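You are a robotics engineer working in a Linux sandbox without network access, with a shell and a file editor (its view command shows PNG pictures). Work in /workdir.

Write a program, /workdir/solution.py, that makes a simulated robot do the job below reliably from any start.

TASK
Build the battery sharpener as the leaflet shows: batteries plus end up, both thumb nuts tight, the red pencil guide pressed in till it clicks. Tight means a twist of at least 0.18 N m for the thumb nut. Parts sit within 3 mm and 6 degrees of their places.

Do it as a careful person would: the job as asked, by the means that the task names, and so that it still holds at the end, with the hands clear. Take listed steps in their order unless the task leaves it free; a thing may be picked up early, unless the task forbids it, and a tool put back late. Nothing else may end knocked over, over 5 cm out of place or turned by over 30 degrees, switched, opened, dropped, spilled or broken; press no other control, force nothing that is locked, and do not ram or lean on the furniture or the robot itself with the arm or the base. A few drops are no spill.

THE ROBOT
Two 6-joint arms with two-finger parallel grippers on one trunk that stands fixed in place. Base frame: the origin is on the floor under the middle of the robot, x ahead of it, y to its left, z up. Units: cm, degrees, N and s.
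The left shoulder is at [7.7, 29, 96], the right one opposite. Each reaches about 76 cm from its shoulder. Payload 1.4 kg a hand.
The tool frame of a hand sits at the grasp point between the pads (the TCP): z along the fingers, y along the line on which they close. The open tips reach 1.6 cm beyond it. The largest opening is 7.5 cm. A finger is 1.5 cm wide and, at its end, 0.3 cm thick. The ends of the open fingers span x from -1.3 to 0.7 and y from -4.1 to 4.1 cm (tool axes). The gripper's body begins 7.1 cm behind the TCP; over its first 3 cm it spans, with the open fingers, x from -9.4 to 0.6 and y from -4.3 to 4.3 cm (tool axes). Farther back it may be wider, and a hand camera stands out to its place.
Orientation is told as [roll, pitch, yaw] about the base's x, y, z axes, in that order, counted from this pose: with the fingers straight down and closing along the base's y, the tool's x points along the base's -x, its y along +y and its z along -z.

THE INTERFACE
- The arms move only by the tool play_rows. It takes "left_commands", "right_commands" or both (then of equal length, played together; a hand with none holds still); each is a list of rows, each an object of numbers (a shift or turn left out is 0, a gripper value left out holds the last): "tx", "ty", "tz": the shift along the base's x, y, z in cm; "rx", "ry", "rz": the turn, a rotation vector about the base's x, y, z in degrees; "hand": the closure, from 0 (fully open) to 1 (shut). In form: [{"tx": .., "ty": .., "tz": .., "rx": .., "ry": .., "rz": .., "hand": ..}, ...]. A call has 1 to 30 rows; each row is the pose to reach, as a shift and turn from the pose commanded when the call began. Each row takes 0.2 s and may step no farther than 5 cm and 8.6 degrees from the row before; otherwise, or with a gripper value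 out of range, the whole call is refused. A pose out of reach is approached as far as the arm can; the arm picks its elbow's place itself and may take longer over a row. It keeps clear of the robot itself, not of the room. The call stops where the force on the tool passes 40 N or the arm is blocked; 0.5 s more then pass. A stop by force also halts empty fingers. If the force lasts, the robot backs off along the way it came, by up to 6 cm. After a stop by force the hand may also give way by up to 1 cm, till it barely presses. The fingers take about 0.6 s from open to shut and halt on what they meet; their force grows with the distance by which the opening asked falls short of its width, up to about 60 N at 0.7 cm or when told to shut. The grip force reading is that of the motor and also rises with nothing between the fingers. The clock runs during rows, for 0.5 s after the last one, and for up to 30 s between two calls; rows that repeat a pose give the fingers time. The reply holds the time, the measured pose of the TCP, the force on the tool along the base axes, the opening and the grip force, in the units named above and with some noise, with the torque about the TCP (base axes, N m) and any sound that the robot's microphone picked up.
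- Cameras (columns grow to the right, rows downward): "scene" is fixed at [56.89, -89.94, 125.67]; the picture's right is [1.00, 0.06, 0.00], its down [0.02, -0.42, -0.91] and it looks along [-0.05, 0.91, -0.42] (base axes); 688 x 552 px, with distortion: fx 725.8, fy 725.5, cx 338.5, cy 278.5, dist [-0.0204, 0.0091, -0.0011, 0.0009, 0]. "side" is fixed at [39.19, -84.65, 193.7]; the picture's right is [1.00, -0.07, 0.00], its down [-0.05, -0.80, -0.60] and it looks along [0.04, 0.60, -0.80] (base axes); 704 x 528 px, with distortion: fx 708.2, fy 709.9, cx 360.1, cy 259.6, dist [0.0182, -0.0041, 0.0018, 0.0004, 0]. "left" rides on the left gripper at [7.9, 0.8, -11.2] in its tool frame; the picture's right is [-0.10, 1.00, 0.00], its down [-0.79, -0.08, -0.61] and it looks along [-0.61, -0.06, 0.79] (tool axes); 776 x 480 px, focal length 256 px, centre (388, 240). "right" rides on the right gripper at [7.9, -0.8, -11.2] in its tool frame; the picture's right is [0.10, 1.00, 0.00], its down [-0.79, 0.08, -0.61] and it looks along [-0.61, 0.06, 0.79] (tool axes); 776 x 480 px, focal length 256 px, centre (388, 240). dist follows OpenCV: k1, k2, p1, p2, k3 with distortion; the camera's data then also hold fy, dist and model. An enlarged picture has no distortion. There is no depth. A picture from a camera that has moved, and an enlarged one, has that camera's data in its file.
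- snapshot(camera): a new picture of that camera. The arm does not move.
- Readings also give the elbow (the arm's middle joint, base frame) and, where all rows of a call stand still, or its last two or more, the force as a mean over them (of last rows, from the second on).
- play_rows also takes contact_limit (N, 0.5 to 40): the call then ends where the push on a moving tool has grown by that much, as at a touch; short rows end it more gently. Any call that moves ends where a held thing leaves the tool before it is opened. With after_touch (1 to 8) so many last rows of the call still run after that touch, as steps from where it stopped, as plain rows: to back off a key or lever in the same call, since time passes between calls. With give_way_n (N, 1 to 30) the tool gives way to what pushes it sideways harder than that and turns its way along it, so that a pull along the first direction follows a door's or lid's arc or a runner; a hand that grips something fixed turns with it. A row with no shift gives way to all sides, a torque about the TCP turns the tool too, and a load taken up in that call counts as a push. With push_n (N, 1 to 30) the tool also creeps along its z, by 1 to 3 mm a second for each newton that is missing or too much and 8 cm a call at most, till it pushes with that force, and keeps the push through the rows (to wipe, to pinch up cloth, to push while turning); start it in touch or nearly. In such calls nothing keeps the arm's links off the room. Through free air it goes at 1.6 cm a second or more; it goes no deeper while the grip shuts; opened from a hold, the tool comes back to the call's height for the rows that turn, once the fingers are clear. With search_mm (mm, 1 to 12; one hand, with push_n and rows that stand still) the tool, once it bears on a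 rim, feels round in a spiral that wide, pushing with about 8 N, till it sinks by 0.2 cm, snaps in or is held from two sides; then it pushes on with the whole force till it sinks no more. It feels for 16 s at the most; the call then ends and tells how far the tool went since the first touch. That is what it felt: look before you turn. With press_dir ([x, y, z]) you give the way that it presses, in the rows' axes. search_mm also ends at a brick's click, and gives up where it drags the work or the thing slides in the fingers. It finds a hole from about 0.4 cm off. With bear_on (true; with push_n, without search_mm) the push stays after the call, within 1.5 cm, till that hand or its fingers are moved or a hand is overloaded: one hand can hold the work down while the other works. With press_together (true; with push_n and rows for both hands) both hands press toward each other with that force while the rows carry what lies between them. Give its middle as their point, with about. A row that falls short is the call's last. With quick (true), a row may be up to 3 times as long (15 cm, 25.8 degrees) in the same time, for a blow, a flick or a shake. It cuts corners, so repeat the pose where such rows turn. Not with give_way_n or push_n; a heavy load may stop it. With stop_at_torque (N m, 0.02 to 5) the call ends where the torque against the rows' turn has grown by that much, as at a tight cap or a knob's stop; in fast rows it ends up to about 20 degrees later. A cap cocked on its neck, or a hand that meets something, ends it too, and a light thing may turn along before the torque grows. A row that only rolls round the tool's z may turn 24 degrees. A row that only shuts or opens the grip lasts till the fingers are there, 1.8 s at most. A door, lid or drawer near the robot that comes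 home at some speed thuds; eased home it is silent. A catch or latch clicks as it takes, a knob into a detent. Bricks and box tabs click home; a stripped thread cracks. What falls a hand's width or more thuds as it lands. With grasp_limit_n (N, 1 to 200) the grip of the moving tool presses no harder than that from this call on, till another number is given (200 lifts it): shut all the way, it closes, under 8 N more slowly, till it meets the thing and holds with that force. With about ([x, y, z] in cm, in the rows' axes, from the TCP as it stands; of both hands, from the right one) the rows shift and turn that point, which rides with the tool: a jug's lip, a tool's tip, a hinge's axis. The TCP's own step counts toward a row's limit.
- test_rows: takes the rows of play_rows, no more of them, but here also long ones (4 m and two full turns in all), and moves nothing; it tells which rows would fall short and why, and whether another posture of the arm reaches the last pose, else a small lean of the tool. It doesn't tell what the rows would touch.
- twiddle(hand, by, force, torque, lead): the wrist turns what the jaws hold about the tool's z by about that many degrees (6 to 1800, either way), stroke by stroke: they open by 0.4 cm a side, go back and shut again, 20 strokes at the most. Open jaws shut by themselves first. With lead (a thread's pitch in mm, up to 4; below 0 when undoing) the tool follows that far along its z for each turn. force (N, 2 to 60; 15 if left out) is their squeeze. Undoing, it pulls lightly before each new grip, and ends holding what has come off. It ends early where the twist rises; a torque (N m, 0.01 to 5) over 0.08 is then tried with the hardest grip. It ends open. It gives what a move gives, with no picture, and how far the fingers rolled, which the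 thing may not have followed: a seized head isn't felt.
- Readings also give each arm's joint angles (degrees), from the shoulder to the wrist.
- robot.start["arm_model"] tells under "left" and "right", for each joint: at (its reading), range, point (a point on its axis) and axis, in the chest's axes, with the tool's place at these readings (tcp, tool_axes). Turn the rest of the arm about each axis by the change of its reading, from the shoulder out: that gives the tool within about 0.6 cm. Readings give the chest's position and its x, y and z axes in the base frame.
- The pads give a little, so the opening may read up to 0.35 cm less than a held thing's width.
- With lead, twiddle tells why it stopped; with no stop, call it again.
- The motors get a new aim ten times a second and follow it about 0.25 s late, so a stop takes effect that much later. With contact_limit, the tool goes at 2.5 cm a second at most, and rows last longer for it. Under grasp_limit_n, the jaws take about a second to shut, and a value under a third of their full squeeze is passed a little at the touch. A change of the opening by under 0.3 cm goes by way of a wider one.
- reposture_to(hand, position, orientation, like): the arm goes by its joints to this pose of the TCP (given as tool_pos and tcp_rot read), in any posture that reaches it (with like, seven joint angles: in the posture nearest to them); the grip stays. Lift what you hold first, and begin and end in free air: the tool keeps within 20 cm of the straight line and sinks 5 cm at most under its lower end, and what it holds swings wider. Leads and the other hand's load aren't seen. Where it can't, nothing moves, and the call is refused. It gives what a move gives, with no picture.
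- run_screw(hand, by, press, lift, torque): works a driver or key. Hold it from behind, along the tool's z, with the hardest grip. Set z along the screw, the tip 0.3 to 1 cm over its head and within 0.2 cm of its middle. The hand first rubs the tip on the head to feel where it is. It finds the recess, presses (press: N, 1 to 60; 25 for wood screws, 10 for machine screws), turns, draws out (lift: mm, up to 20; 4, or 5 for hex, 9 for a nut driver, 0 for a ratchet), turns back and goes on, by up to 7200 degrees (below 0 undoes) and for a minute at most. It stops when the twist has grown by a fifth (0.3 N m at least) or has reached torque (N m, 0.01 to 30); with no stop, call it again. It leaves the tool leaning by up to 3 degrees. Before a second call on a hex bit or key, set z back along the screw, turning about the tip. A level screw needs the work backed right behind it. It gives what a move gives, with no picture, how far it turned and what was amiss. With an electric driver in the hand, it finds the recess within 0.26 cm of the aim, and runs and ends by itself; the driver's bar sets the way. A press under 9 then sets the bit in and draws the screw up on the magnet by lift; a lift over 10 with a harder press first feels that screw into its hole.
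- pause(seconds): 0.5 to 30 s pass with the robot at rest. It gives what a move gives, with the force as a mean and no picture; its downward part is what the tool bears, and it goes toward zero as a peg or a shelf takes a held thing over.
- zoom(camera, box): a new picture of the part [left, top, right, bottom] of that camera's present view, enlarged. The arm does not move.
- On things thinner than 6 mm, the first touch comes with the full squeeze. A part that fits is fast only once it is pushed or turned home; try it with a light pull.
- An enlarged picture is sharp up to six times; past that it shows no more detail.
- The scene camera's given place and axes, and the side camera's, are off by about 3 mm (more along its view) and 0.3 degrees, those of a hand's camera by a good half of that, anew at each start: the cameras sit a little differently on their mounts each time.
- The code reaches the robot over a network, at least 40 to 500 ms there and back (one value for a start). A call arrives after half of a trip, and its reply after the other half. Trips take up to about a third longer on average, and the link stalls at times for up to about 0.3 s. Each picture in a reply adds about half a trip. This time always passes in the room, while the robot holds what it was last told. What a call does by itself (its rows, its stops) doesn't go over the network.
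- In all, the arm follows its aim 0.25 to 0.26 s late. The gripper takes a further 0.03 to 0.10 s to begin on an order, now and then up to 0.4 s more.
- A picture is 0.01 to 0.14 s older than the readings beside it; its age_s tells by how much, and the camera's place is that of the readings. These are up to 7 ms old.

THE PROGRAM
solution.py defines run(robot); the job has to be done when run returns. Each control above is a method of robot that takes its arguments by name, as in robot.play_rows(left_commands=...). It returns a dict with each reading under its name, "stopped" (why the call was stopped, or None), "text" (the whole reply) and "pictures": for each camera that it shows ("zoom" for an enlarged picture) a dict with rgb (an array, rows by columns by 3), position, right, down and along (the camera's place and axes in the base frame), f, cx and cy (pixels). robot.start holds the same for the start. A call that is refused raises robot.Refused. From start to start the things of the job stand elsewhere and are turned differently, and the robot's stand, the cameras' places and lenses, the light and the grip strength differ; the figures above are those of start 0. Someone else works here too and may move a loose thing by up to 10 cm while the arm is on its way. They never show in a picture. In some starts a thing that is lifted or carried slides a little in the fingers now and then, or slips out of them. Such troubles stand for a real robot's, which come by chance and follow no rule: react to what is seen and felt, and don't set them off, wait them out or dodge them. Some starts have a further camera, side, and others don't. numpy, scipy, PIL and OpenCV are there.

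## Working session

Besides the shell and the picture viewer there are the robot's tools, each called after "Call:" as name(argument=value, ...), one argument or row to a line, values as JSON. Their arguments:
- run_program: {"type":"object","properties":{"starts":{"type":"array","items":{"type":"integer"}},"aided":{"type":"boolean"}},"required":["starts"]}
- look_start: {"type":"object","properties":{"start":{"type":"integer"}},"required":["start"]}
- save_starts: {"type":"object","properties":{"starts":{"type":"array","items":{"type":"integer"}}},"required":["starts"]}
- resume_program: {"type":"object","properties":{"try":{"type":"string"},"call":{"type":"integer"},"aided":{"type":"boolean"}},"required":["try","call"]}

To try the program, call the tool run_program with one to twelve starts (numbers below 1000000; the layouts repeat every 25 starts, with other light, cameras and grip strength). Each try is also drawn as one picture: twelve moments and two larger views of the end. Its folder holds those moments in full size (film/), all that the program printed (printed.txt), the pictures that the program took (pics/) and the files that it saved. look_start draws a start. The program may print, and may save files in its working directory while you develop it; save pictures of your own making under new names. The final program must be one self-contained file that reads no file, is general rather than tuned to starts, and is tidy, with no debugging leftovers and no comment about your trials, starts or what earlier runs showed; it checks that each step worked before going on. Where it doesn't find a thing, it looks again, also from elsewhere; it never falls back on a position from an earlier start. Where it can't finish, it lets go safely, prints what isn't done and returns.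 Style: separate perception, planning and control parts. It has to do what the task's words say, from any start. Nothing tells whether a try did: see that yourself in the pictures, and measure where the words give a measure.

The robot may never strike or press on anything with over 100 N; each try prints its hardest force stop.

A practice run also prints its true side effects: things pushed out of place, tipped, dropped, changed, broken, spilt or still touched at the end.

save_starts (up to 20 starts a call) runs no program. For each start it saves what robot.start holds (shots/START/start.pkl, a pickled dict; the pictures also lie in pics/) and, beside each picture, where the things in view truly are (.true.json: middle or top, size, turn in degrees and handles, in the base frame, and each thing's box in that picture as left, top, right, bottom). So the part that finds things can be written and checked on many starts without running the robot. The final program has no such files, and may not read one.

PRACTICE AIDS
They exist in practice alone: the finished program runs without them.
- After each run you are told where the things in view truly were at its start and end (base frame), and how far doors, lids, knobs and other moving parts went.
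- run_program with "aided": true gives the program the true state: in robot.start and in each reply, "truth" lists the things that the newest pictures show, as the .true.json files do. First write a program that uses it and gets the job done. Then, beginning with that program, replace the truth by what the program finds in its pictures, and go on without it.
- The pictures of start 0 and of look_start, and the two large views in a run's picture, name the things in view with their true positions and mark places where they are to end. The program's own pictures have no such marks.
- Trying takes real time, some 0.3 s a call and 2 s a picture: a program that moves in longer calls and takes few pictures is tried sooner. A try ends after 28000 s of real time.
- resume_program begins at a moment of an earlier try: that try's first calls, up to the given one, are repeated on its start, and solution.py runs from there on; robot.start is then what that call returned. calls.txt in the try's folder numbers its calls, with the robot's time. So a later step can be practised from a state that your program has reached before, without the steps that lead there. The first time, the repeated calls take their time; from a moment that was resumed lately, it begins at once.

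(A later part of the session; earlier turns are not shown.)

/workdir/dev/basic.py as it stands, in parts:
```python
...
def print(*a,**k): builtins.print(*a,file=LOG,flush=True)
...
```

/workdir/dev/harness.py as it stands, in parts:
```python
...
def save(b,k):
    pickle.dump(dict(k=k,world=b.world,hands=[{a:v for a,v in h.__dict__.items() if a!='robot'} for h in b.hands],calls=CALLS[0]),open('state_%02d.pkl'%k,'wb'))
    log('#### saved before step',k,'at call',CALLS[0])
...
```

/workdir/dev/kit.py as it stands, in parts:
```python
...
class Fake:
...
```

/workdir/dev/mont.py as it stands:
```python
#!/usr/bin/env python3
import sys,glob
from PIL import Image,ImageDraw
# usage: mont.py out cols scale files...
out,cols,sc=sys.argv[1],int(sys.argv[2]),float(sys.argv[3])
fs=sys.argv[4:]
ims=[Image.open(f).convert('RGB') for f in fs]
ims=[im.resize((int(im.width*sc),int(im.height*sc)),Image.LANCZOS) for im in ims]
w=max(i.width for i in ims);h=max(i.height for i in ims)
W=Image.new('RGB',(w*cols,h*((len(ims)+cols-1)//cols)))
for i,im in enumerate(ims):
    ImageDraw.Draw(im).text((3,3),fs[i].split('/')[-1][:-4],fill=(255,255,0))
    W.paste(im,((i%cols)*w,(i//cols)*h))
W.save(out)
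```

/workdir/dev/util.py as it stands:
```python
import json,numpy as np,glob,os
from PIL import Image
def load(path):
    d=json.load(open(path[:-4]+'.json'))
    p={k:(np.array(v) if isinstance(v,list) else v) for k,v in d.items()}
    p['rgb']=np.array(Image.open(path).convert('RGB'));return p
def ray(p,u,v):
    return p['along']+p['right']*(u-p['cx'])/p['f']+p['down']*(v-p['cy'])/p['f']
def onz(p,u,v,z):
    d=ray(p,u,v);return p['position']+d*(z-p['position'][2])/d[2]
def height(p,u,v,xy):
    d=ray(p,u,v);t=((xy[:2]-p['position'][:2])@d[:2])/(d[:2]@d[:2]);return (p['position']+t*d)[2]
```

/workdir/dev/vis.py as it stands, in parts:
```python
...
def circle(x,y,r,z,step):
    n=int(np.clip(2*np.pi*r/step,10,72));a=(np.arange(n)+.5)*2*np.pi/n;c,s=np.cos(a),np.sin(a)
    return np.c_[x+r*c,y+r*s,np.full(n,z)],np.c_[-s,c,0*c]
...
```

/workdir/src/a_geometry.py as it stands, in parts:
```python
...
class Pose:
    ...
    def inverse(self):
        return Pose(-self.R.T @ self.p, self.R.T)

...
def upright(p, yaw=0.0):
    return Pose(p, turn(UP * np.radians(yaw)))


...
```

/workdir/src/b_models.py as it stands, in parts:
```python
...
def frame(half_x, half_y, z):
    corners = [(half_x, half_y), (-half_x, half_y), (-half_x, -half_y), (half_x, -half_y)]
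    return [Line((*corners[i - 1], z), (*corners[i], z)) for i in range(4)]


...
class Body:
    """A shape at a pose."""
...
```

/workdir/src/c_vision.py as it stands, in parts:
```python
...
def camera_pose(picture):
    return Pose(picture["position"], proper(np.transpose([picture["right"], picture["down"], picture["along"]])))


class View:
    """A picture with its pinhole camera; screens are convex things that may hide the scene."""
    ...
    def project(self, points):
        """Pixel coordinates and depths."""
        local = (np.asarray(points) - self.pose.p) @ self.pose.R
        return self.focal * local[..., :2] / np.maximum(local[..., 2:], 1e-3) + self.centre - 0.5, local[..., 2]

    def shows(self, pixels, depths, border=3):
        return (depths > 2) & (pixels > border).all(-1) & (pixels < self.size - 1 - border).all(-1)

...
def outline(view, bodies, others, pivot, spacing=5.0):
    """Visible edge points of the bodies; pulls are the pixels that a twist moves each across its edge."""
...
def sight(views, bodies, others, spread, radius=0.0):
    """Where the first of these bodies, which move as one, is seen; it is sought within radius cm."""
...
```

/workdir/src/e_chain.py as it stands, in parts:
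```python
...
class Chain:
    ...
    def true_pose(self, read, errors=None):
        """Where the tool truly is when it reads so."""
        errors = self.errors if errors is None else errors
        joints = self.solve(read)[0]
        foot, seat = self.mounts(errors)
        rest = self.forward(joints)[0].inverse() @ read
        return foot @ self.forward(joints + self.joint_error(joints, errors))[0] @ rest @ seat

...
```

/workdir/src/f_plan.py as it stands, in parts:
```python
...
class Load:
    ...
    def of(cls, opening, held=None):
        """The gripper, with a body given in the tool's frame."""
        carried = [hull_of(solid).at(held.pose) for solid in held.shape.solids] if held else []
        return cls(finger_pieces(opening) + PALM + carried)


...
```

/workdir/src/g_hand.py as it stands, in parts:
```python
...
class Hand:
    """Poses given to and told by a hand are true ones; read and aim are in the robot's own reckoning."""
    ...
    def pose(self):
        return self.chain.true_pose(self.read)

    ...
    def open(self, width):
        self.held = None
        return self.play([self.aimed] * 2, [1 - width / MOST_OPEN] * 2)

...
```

```bash
cd /workdir; L=runs/010_start3/log.txt; grep -a "c8[5-9]\]\|c9[0-9]\]\|c10[0-9]\]\|c14[0-9]\]\|c15[0-7]\]" $L | grep "   \. " | cut -c1-260; grep -a "TW\|c147\] TEXT" $L | sed 's/.*right_elbow//' | cut -c1-700; tail -12 $L | cut -c1-200; python3 dev/mont.py /tmp/m.png 2 1 runs/010_start3/ov/0{31,32,42,44,45,50,57,80}*
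```

```text
[ 134 c85]    . r 6 to [ 43.56 -11.88  88.55] err [-0.06  0.05  0.12] 0.2deg F [1. 0. 1.] T [ 0.03  0.04 -0.03] w 2.45 {'contact_limit': 20}  
[ 137 c88]    . r 4 to [ 43.56 -11.88  88.25] err [-0.08  0.03  0.14] 0.2deg F [1. 0. 1.] T [0.   0.03 0.04] w 2.45 {'contact_limit': 20}  
[ 141 c91]    . r 4 to [ 43.55 -11.88  87.96] err [-0.06  0.06  0.08] 0.2deg F [3. 2. 0.] T [-0.05  0.03  0.01] w 2.45 {'contact_limit': 20}  
[ 146 c94]    . r 11 to [ 43.38 -11.77  87.94] err [-0.01  0.04 -0.02] 0.5deg F [ 3.  2. -0.] T [-0.04  0.    0.04] w 2.45 {'stop_at_torque': 0.3}  
[ 151 c97]    . r 11 to [ 43.42 -11.66  87.92] err [ 0.04  0.07 -0.12] 0.4deg F [ 5.  2. -1.] T [-0.03 -0.04  0.06] w 2.45 {'stop_at_torque': 0.3}  
[ 154 c100]    . r 2 to [ 43.42 -11.66  87.92] err [ 0.05  0.11 -0.11] 0.2deg F [ 0. -0. -1.] T [ 0.05 -0.04  0.06] w 4.47   
[ 157 c101]    . r 21 to [ 43.54 -11.93  87.92] err [ 0.03 -0.02  0.05] 0.3deg F [-0. -0. -1.] T [-0.02 -0.02  0.  ] w 4.47   
[ 160 c103]    . r 1 to [ 43.67 -11.75  87.59] err [-0.02  0.    0.06] 0.2deg F [-2. -1. -1.] T [ 0.   -0.03 -0.02] w 4.47   
[ 161 c104]    . r 3 to [ 43.67 -11.75  87.59] err [-0.04 -0.04  0.04] 0.3deg F [4. 3. 1.] T [-0.12  0.11 -0.05] w 2.50 {'grasp_limit_n': 30}  
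[ 166 c105]    . r 25 to [ 43.48 -11.32  87.54] err [ 0.   -0.08  0.04] 0.7deg F [3. 1. 1.] T [ 0.04 -0.1   0.06] w 2.50 {'stop_at_torque': 0.3}  
[ 167 c106]    . r 2 to [ 43.48 -11.32  87.54] err [-0.07 -0.05 -0.05] 0.4deg F [ 3.  1. -0.] T [-0.04  0.04  0.04] w 4.39   
[ 170 c107]    . r 24 to [ 43.67 -11.75  87.54] err [ 0.05 -0.03 -0.03] 0.3deg F [ 5.  3. -0.] T [ 0.   -0.01 -0.02] w 4.39   
[ 172 c109]    . r 1 to [ 43.63 -11.7   87.63] err [ 0.04 -0.04 -0.06] 0.4deg F [4. 2. 1.] T [ 0.06  0.   -0.03] w 4.39   
[ 238 c140]    . r 3 to [ 43.65 -11.82  87.47] err [-0.01  0.04 -0.03] 0.3deg F [-3. -1.  0.] T [ 0.08 -0.16  0.05] w 2.51 {'grasp_limit_n': 30}  
[ 250 c141]    . r 25 to [ 43.42 -11.22  87.43] err [ 0.07 -0.16 -0.05] 1.7deg F [-5. -3. -0.] T [ 0.05 -0.17  0.2 ] w 2.43 {'stop_at_torque': 0.3}  
[ 251 c142]    . r 2 to [ 43.42 -11.22  87.43] err [ 0.12 -0.03 -0.03] 0.5deg F [-3. -2.  0.] T [-0.07 -0.05  0.03] w 4.43   
[ 254 c143]    . r 24 to [ 43.65 -11.82  87.43] err [-0.05  0.1   0.01] 0.4deg F [ 1.  1. -1.] T [0.04 0.02 0.  ] w 4.43   
[ 255 c145]    . r 1 to [ 43.72 -11.84  87.34] err [0.01 0.1  0.06] 0.2deg F [ 0. -0.  0.] T [0.01 0.03 0.  ] w 4.43   
[ 257 c146]    . r 3 to [ 43.72 -11.84  87.35] err [-0.06  0.02  0.07] 0.4deg F [3. 2. 1.] T [0.03 0.   0.  ] w 2.46 {'grasp_limit_n': 30}  
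[ 260 c147]    . r 25 to [ 43.33 -11.12  87.3 ] err [ 0.24 -0.69  0.07] 133.3deg F [ 1. -0. -0.] T [-0.01 -0.02 -0.08] w 2.45 {'stop_at_torque': 0.3} stopped in row 5 (right hand): the torque grew by the amount asked; the commanded pose is now the measured one
[ 263 c149]    . r 6 to [ 43.55 -11.8   87.37] err [ 0.02 -0.03  0.02] 2.1deg F [2. 1. 0.] T [0.04 0.13 0.22] w 2.45   
[ 266 c151]    . r 6 to [ 43.53 -11.8   87.37] err [ 0.03 -0.02  0.02] 2.4deg F [-6. -2. -0.] T [-0.04 -0.12  0.23] w 2.45   
[ 270 c153]    . r 6 to [ 43.5  -11.8   87.37] err [ 0.05 -0.05 -0.  ] 2.4deg F [-5. -2.  0.] T [-0.06 -0.17  0.29] w 2.45   
[ 273 c155]    . r 6 to [ 43.48 -11.8   87.37] err [ 0.08 -0.04  0.05] 2.4deg F [-4. -2.  0.] T [ 0.03 -0.01  0.23] w 2.45   
[ 275 c157]    . r 2 to [ 43.48 -11.8   87.37] err [-0.07 -0.06 -0.02] 1.0deg F [ 1.  1. -0.] T [-0.03  0.02  0.08] w 4.46   
: [20.35, -21.57, 117.82]\nright joints allow a turn about the tool's z of: [180.0, -60.0]\nchest position: [0.0, 0.01, 96.01]\nchest axes: [[1.0, 0.0, 0.0], [0.0, 1.0, 0.0], [0.0, 0.0, 1.0]]\nstopped in row 5 (right hand): the torque grew by the amount asked; the commanded pose is now the measured one"
: [11.74, -26.92, 122.05]\nchest position: [0.0, 0.01, 96.01]\nchest axes: [[1.0, 0.0, 0.0], [0.0, 1.0, 0.0], [0.0, 0.0, 1.0]]\nfingers rolled: 43.0\nstrokes: 4\nstopped: the arm has no room for the strokes'
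: [11.74, -26.92, 122.05]\nchest position: [0.0, 0.01, 96.01]\nchest axes: [[1.0, 0.0, 0.0001], [0.0, 1.0, 0.0], [-0.0001, 0.0, 1.0]]\nfingers rolled: 2.0\nstrokes: 2\nstopped: the grip shut on nothing'
: [11.74, -26.92, 122.05]\nchest position: [0.0, 0.01, 96.01]\nchest axes: [[1.0, 0.0, 0.0001], [0.0, 1.0, 0.0], [-0.0001, 0.0, 1.0]]\nfingers rolled: 0.0\nstrokes: 0\nstopped: the jaws are shut, and hold nothing'
: [11.74, -26.92, 122.05]\nchest position: [0.0, 0.01, 96.01]\nchest axes: [[1.0, 0.0, 0.0001], [0.0, 1.0, 0.0], [-0.0001, 0.0, 1.0]]\nfingers rolled: 0.0\nstrokes: 0\nstopped: the jaws are shut, and hold nothing'
[ 419 c206] Traceback (most recent call last):
  File "/workdir/dev/exp1.py", line 80, in run
    try: b.do_step(STEPS[k]);break
         ~~~~~~~~~^^^^^^^^^^
  File "/workdir/src/h_job.py", line 195, in do_step
    log("==", step.kind, "direct" if direct else plan.goal.p, plan.hand.side, plan.cost, np.round(yaw_and_tilt(thing.pose @ plan.grasp)), np.round(yaw_and_tilt(plan.goal @ plan.grasp)), plan.drop)  # 
                                                                                                               ~~~~~~~~~~~^~~~~~~~~~~~
  File "/workdir/src/a_geometry.py", line 53, in __matmul__
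    return Pose(self.p + self.R @ other.p, self.R @ other.R)
                                  ^^^^^^^
AttributeError: 'NoneType' object has no attribute 'p'
```

View /tmp/m.png

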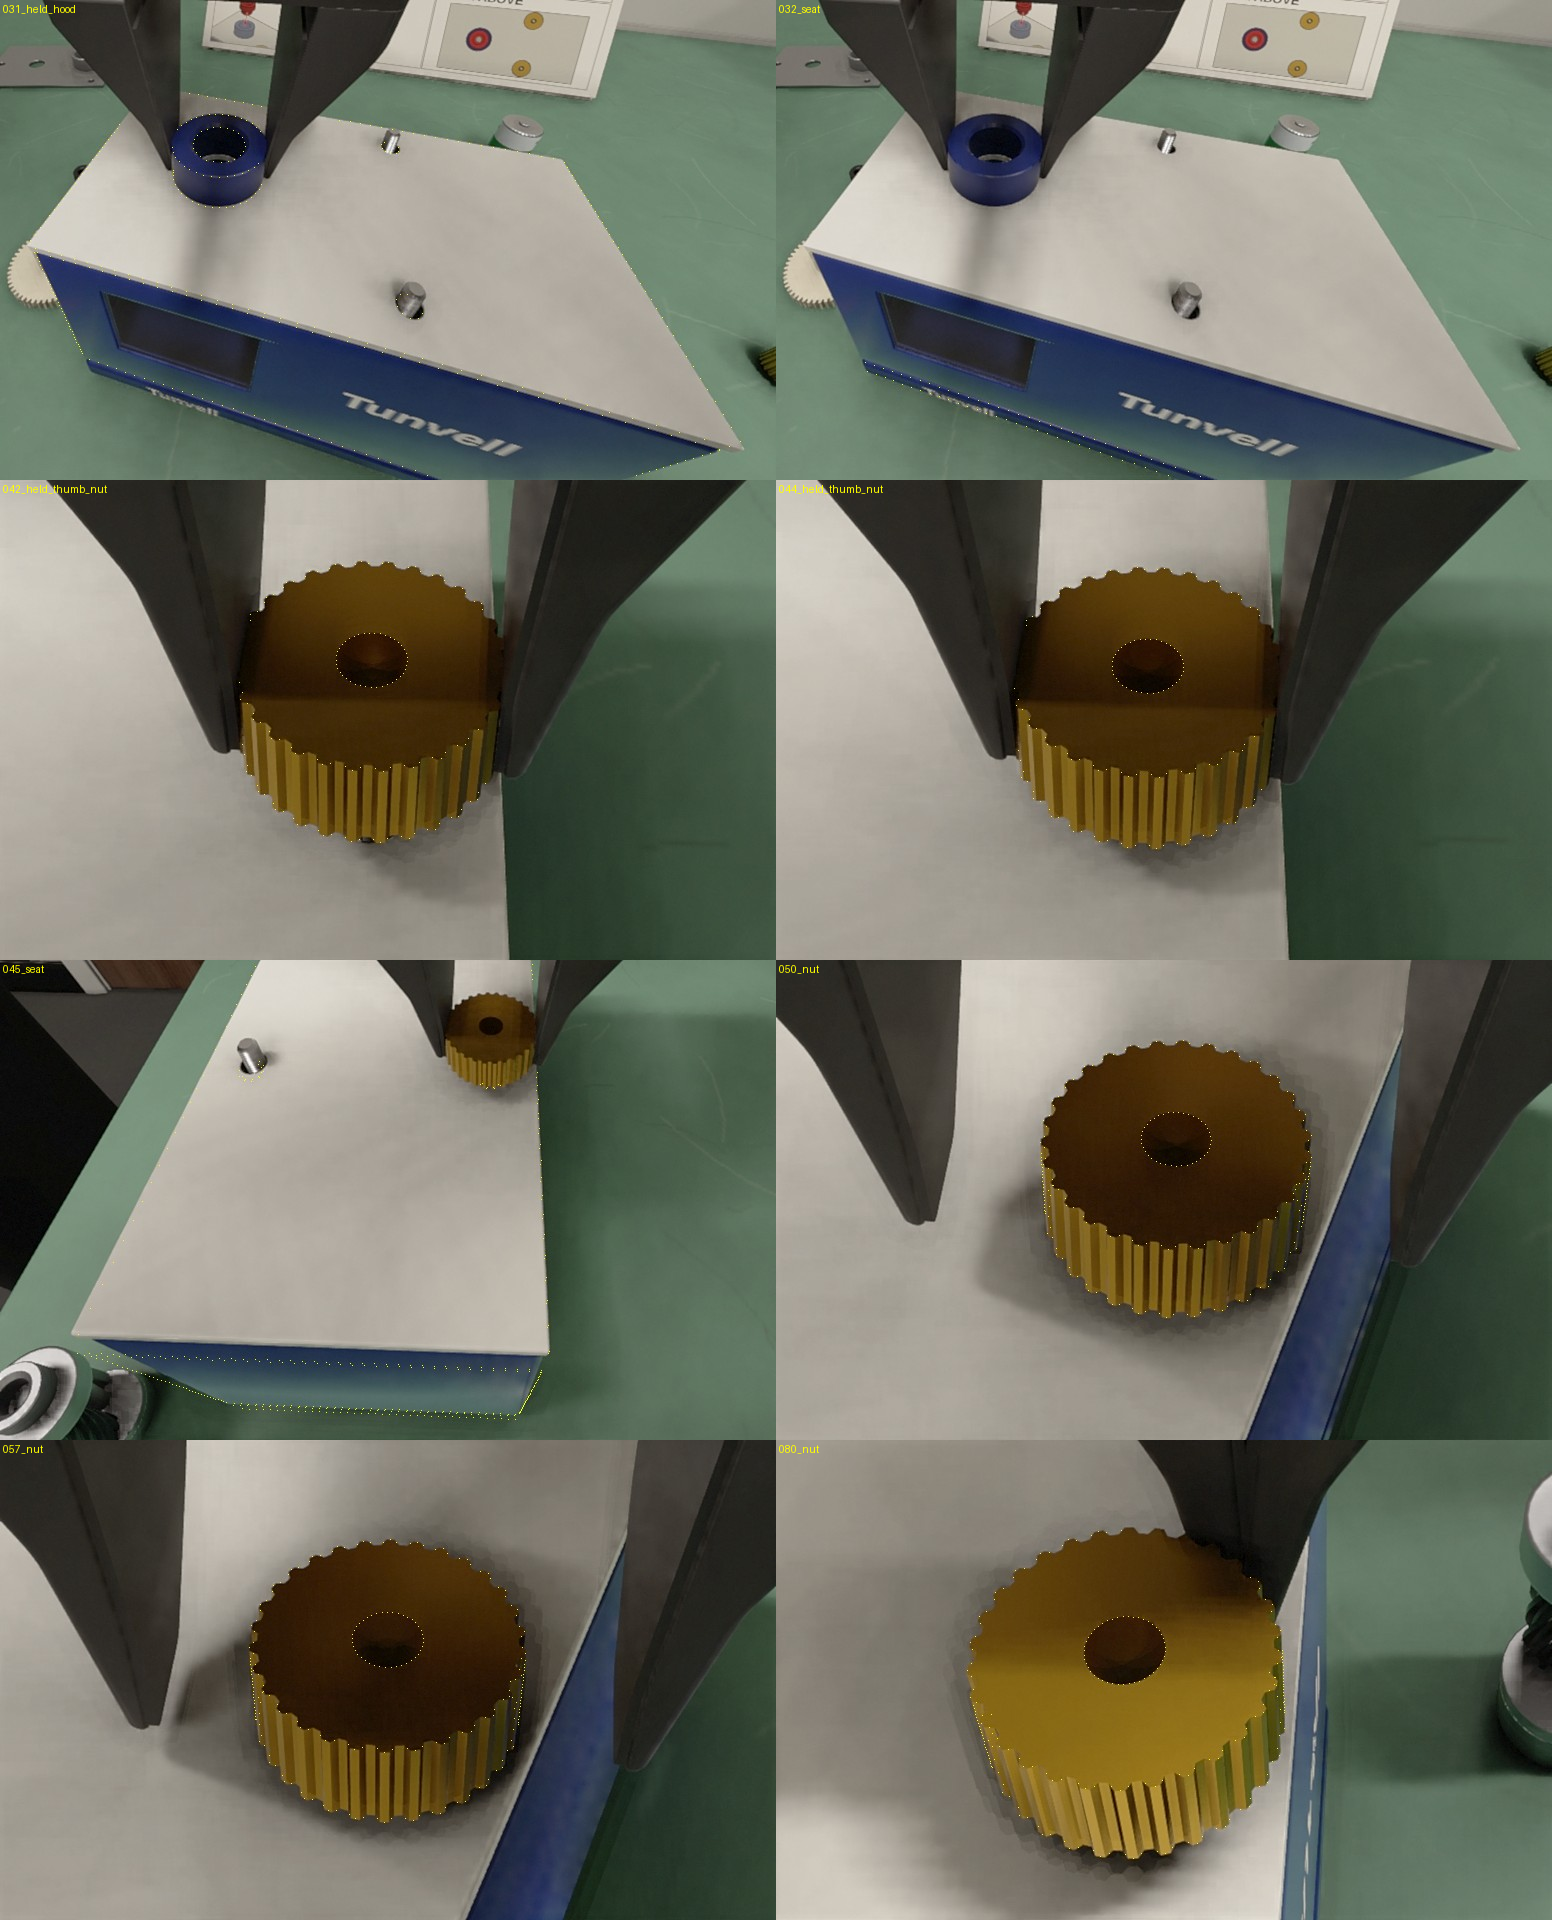

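```bash
cd /workdir; python3 - <<'E'
import json;print([t for t in json.load(open('/workdir/shots/0/pics/000_scene.true.json'))['things'] if 'hood' in t['name'] or 'nut' in t['name']])
E
ls runs/010_start3/film; python3 dev/mont.py /tmp/m.png 2 1.2 runs/010_start3/ov/0{62,66,76,78}* runs/010_start3/film/{08,11}*
```

```text
[{'name': 'sharpener hood', 'centre': [75.8, -6.5, 79.4], 'size': [19.0, 10.0, 10.9], 'yaw': -39.0, 'tilt': 0, 'foot_top_z': [74.0, 84.9], 'box': [439, 279, 613, 417]}, {'name': 'thumb nut', 'centre': [63.5, -17.2, 74.7], 'size': [2.6, 2.6, 1.5], 'yaw': -19.0, 'tilt': 0, 'foot_top_z': [74.0, 75.5], 'box': [419, 402, 441, 422]}, {'name': 'thumb nut', 'centre': [70.2, -18.5, 74.7], 'size': [2.6, 2.6, 1.5], 'yaw': -36.0, 'tilt': 0, 'foot_top_z': [74.0, 75.5], 'box': [476, 409, 499, 430]}]
00_0s.png
01_21s.png
02_51s.png
03_72s.png
04_90s.png
05_109s.png
06_139s.png
07_168s.png
08_205s.png
09_255s.png
10_321s.png
11_401s.png
```

View /tmp/m.png

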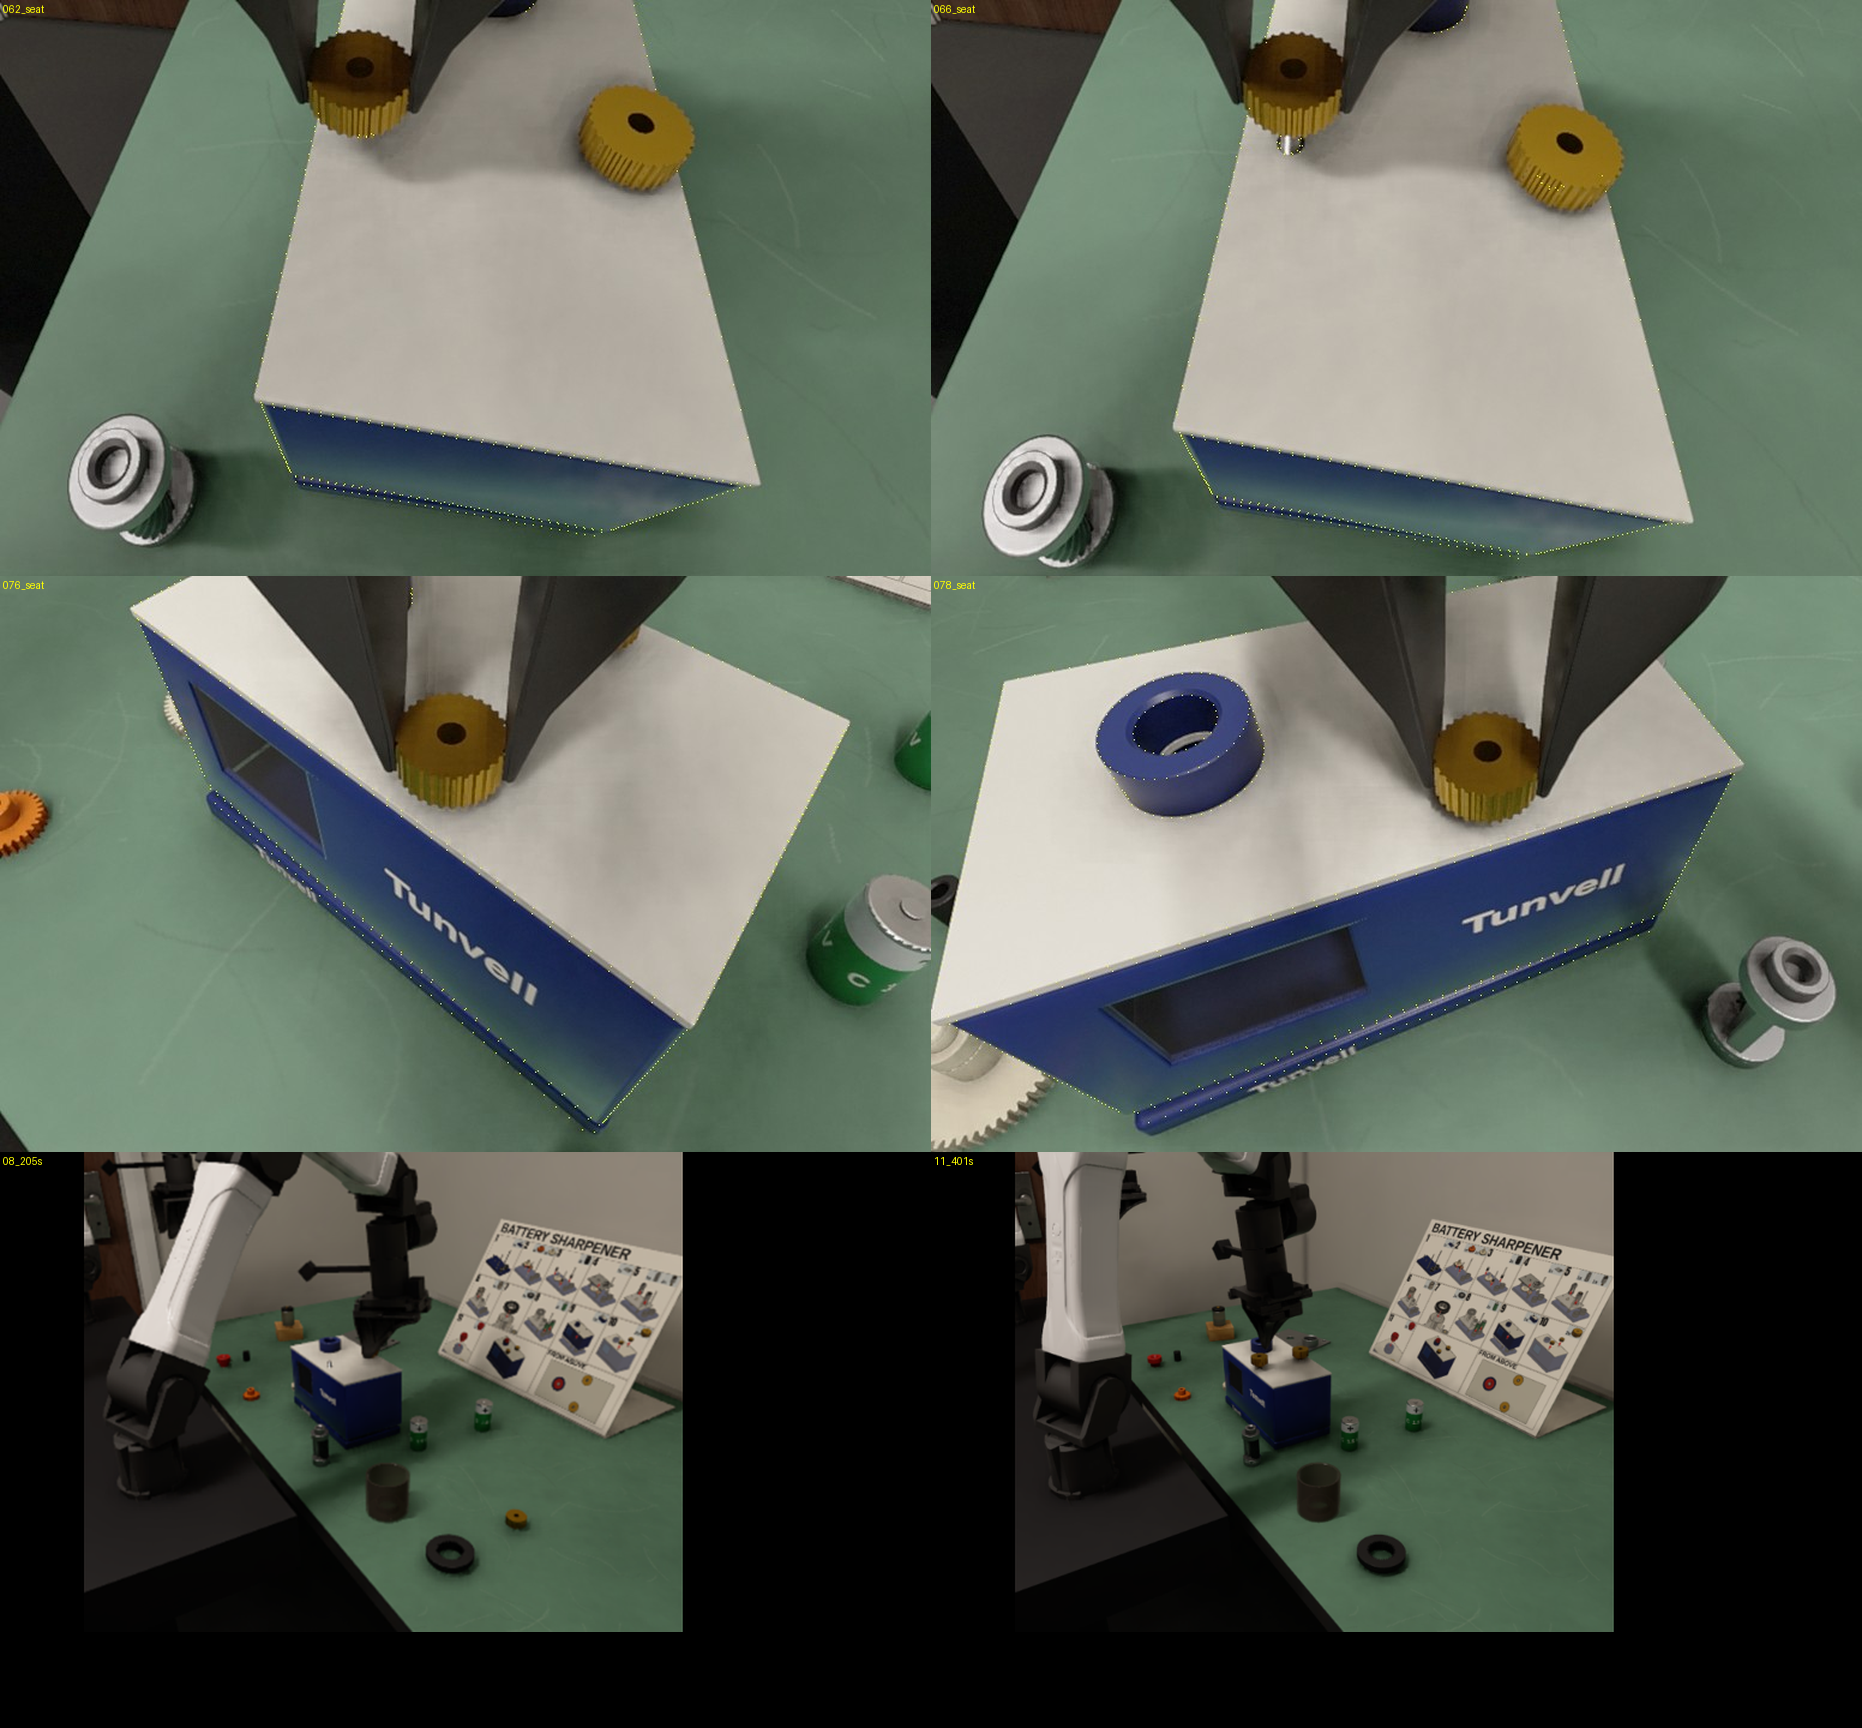

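```bash
cd /workdir; ls runs/010_start3/pics | grep png | tail -30 | tr '\n' ' '; cat runs/010_start3/calls.txt | sed -n '190,200p'; cat runs/010_start3/pics/$(ls runs/010_start3/pics | grep json | tail -1) | head -c 600
```

```text
177_zoom.png 180_zoom.png 182_zoom.png 184_zoom.png 186_zoom.png 192_zoom.png 195_zoom.png 199_zoom.png 204_zoom.png 205_zoom.png 207_zoom.png 208_zoom.png 210_zoom.png 211_zoom.png 213_zoom.png 214_zoom.png 216_zoom.png 217_zoom.png 220_zoom.png 221_zoom.png 223_zoom.png 224_zoom.png 226_zoom.png 227_zoom.png 229_zoom.png 230_zoom.png 233_zoom.png 236_zoom.png 238_zoom.png 240_zoom.png 190 325.1 s zoom
191 325.2 s zoom
192 328.7 s play_rows
193 328.8 s zoom
194 328.9 s zoom
195 332.4 s play_rows
196 332.5 s zoom
197 332.6 s zoom
198 361.0 s twiddle
199 361.0 s zoom
200 394.1 s twiddle
{"position": [32.62, -3.86, 97.86], "right": [0.9838, 0.1094, 0.1421], "down": [-0.0086, -0.7627, 0.6467], "along": [0.1791, -0.6375, -0.7494], "f": 1537.0, "cx": 313.0, "cy": 480.0, "age_s": 0.029}
```

```bash
cd /workdir; cat > /tmp/q.py <<'E'
import sys;sys.path[:0]=['/workdir/dev']
from kit import *
from g_hand import *
import util
r=Fake(3);h=Hand(r,'right');h.chain.errors=pickle.load(open('dev/errors.pkl','rb'))[3,'right']
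H=SHAPES['hood'];top=[*frame(9.5,5,9.3),*[Rim(0.365, 9.3, *xy) for xy in RODS], Rim(1.78, 9.3, DRIVE_PIN[0]), Rim(1.76, 10.88, DRIVE_PIN[0]),Rim(0.975, 10.81, DRIVE_PIN[0])]
SHAPES['hood']=H._replace(edges=top)
ims=[]
for n in (229,226,):
    p=util.load('runs/010_start3/pics/%d_zoom.png'%n)
    v=View.of(p,h.chain.true_pose(camera_pose(p)@h.mount.inverse())@h.mount)
    b=Body('hood',upright((39.95,-9.45,75.6),-91));s=sight([v],[b],[],(.5,.5,.5,.02,.02,.03),1)
    print(s.quality,s.pose.p,s.pose.lean,s.pose.yaw)
    im=cv2.resize(v.rgb,None,fx=2,fy=2,interpolation=cv2.INTER_CUBIC);im=(255*(im/255)**.6).astype(np.uint8)
    for z,c in((0,(255,255,0)),(-.3,(255,0,0)),(-1.6,(0,255,255)),(9.3,(255,0,0))):
        for e in frame(9.5,4.9 if -1<z<1 else 5,z):
            for u,w in v.project(s.pose(np.linspace(e.a,e.b,40)))[0]:
                cv2.circle(im,(int(2*u+1),int(2*w+1)),1,c,-1)
    ims.append(im[::-1,::-1])
Image.fromarray(np.vstack(ims)).save('/tmp/a.png')
E
python3 /tmp/q.py
```

```text
0.7194845411608155 [40.02 -9.39 75.84] 0.3805154593570404 -92.80003255323463
0.5764356081627732 [39.99 -9.46 75.93] 0.7724737398911229 -92.77865707201889
```

View /tmp/a.png

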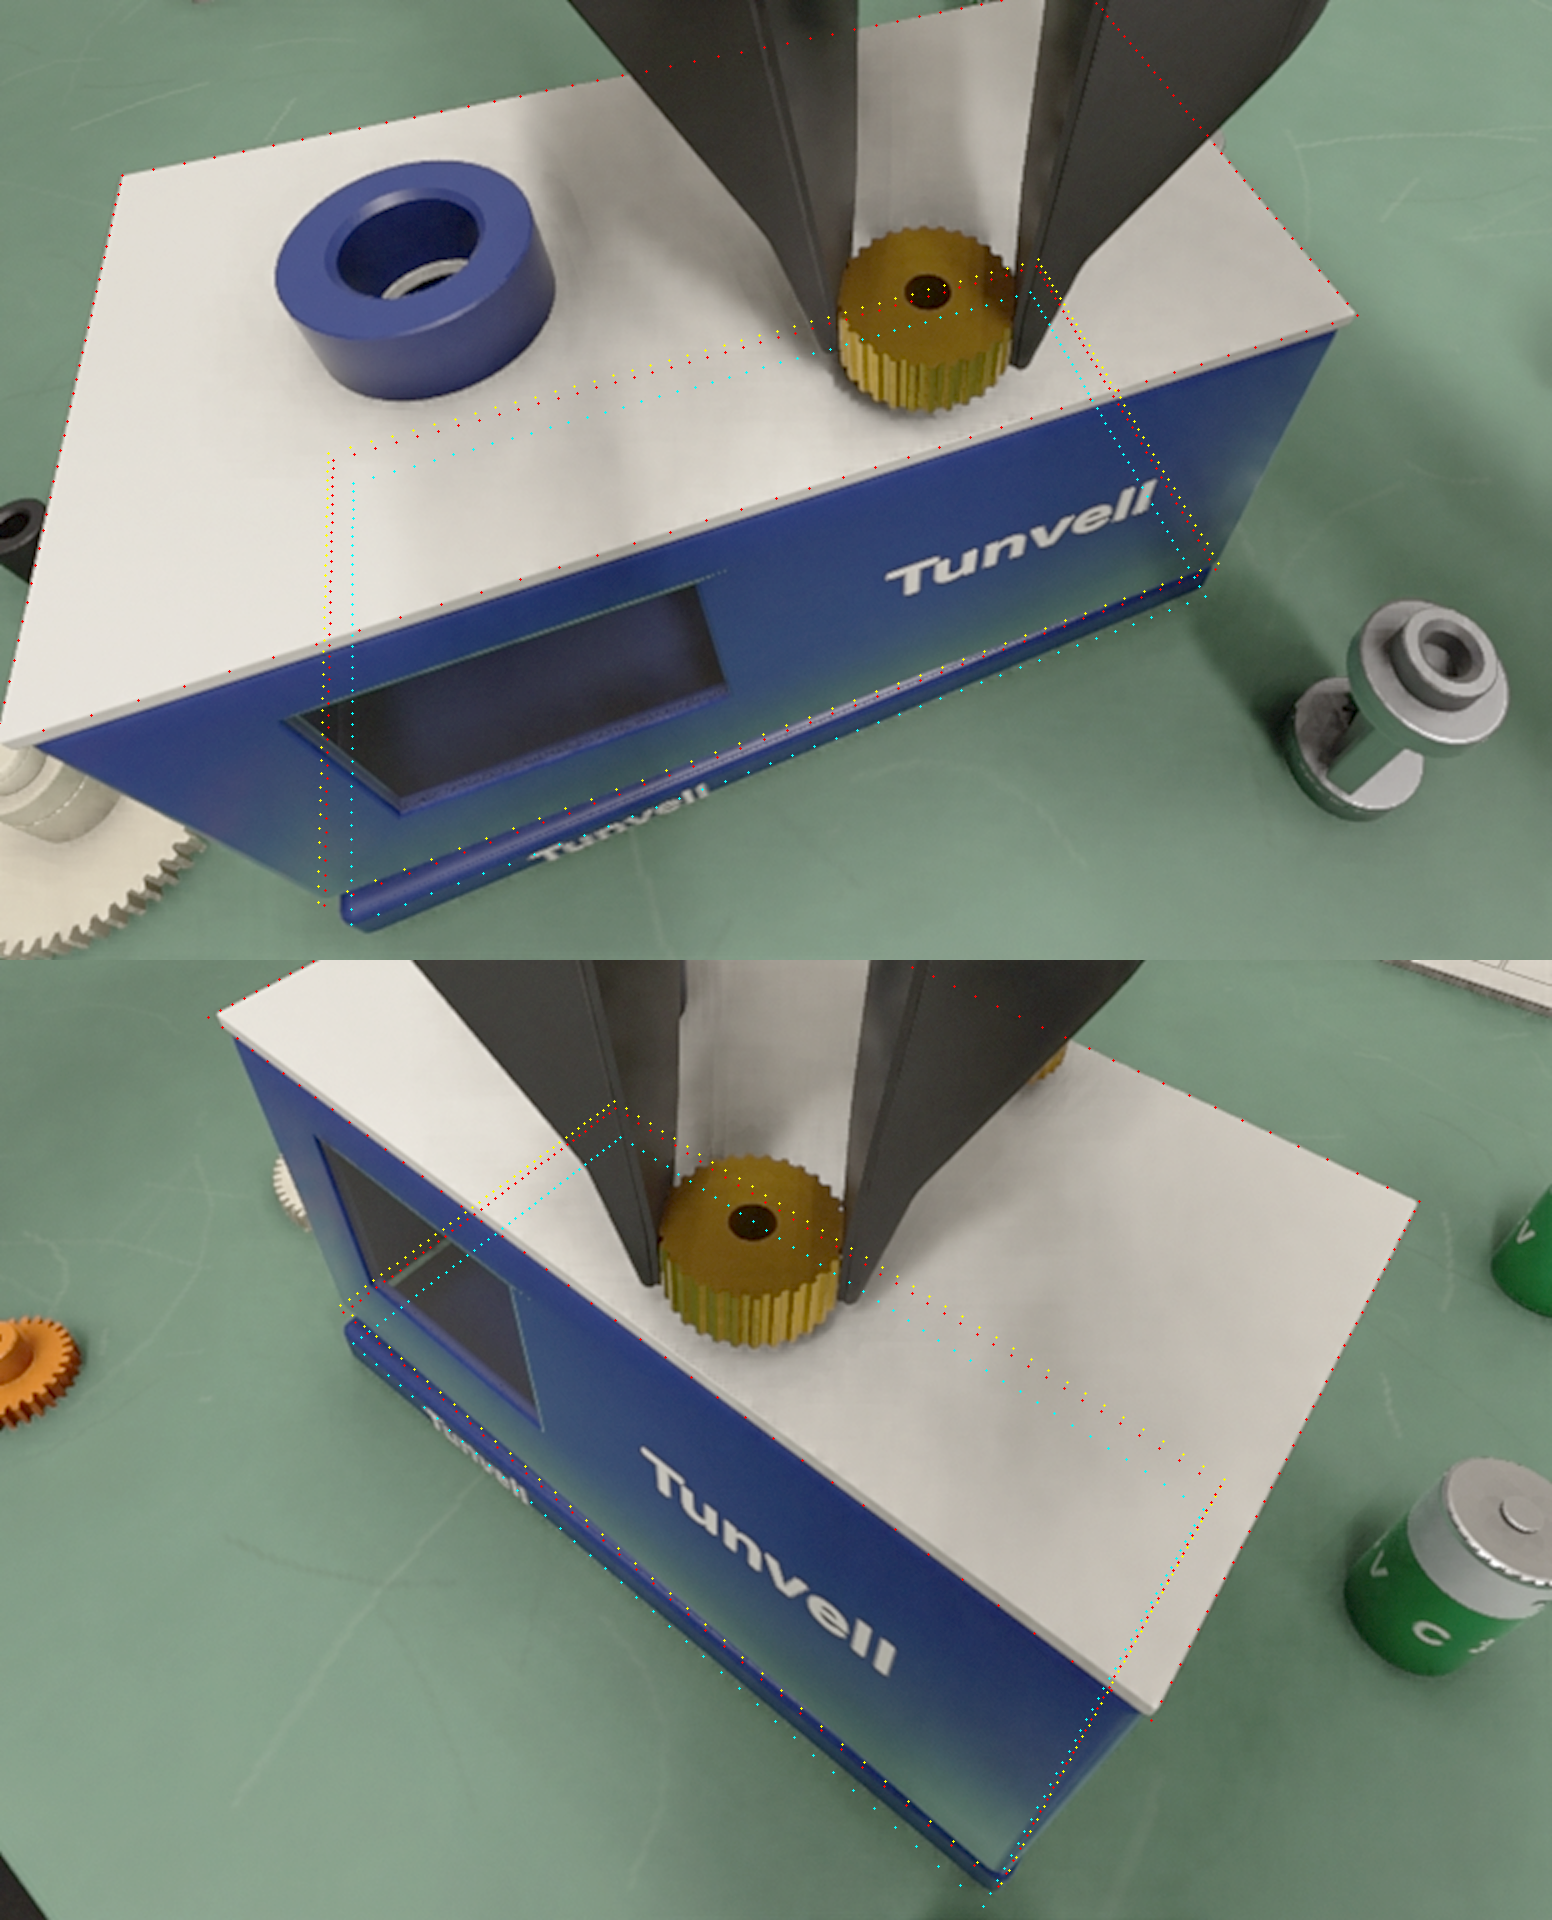

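```bash
cd /workdir; cat > /tmp/q.py <<'E'
import sys;sys.path[:0]=['/workdir/dev']
from kit import *
from g_hand import *
import util
ims=[]
for f in sorted(glob.glob('runs/002_start0/pics/*_zoom.png'))[6:]:
    p=util.load(f);v=View.of(p);b=Body('hood',upright((75.8,-6.5,74),-39))
    if v.shows(*v.project(b.corners),border=-60).mean()<.7: continue
    s=sight([v],[b],[],(.5,.5,.5,.004,.004,.03),1);print(f,s.quality,s.pose.p,s.pose.lean,s.pose.yaw,p['f'],p['position'])
    im=cv2.resize(v.rgb,None,fx=2,fy=2,interpolation=cv2.INTER_CUBIC);im=(255*(im/255)**.6).astype(np.uint8)
    for u,w in outline(v,[b.at(s.pose)],[],b.pose.p).pixels: cv2.circle(im,(int(2*u+1),int(2*w+1)),1,(255,0,0),-1)
    ims.append(im)
Image.fromarray(ims[0]).save('/tmp/a.png')
E
python3 /tmp/q.py
```

```text
runs/002_start0/pics/013_zoom.png 0.8471726510577027 [76.05 -6.06 73.73] 0.2507005792338571 -39.68924069526962 2474.0 [ 56.89 -89.94 125.67]
```

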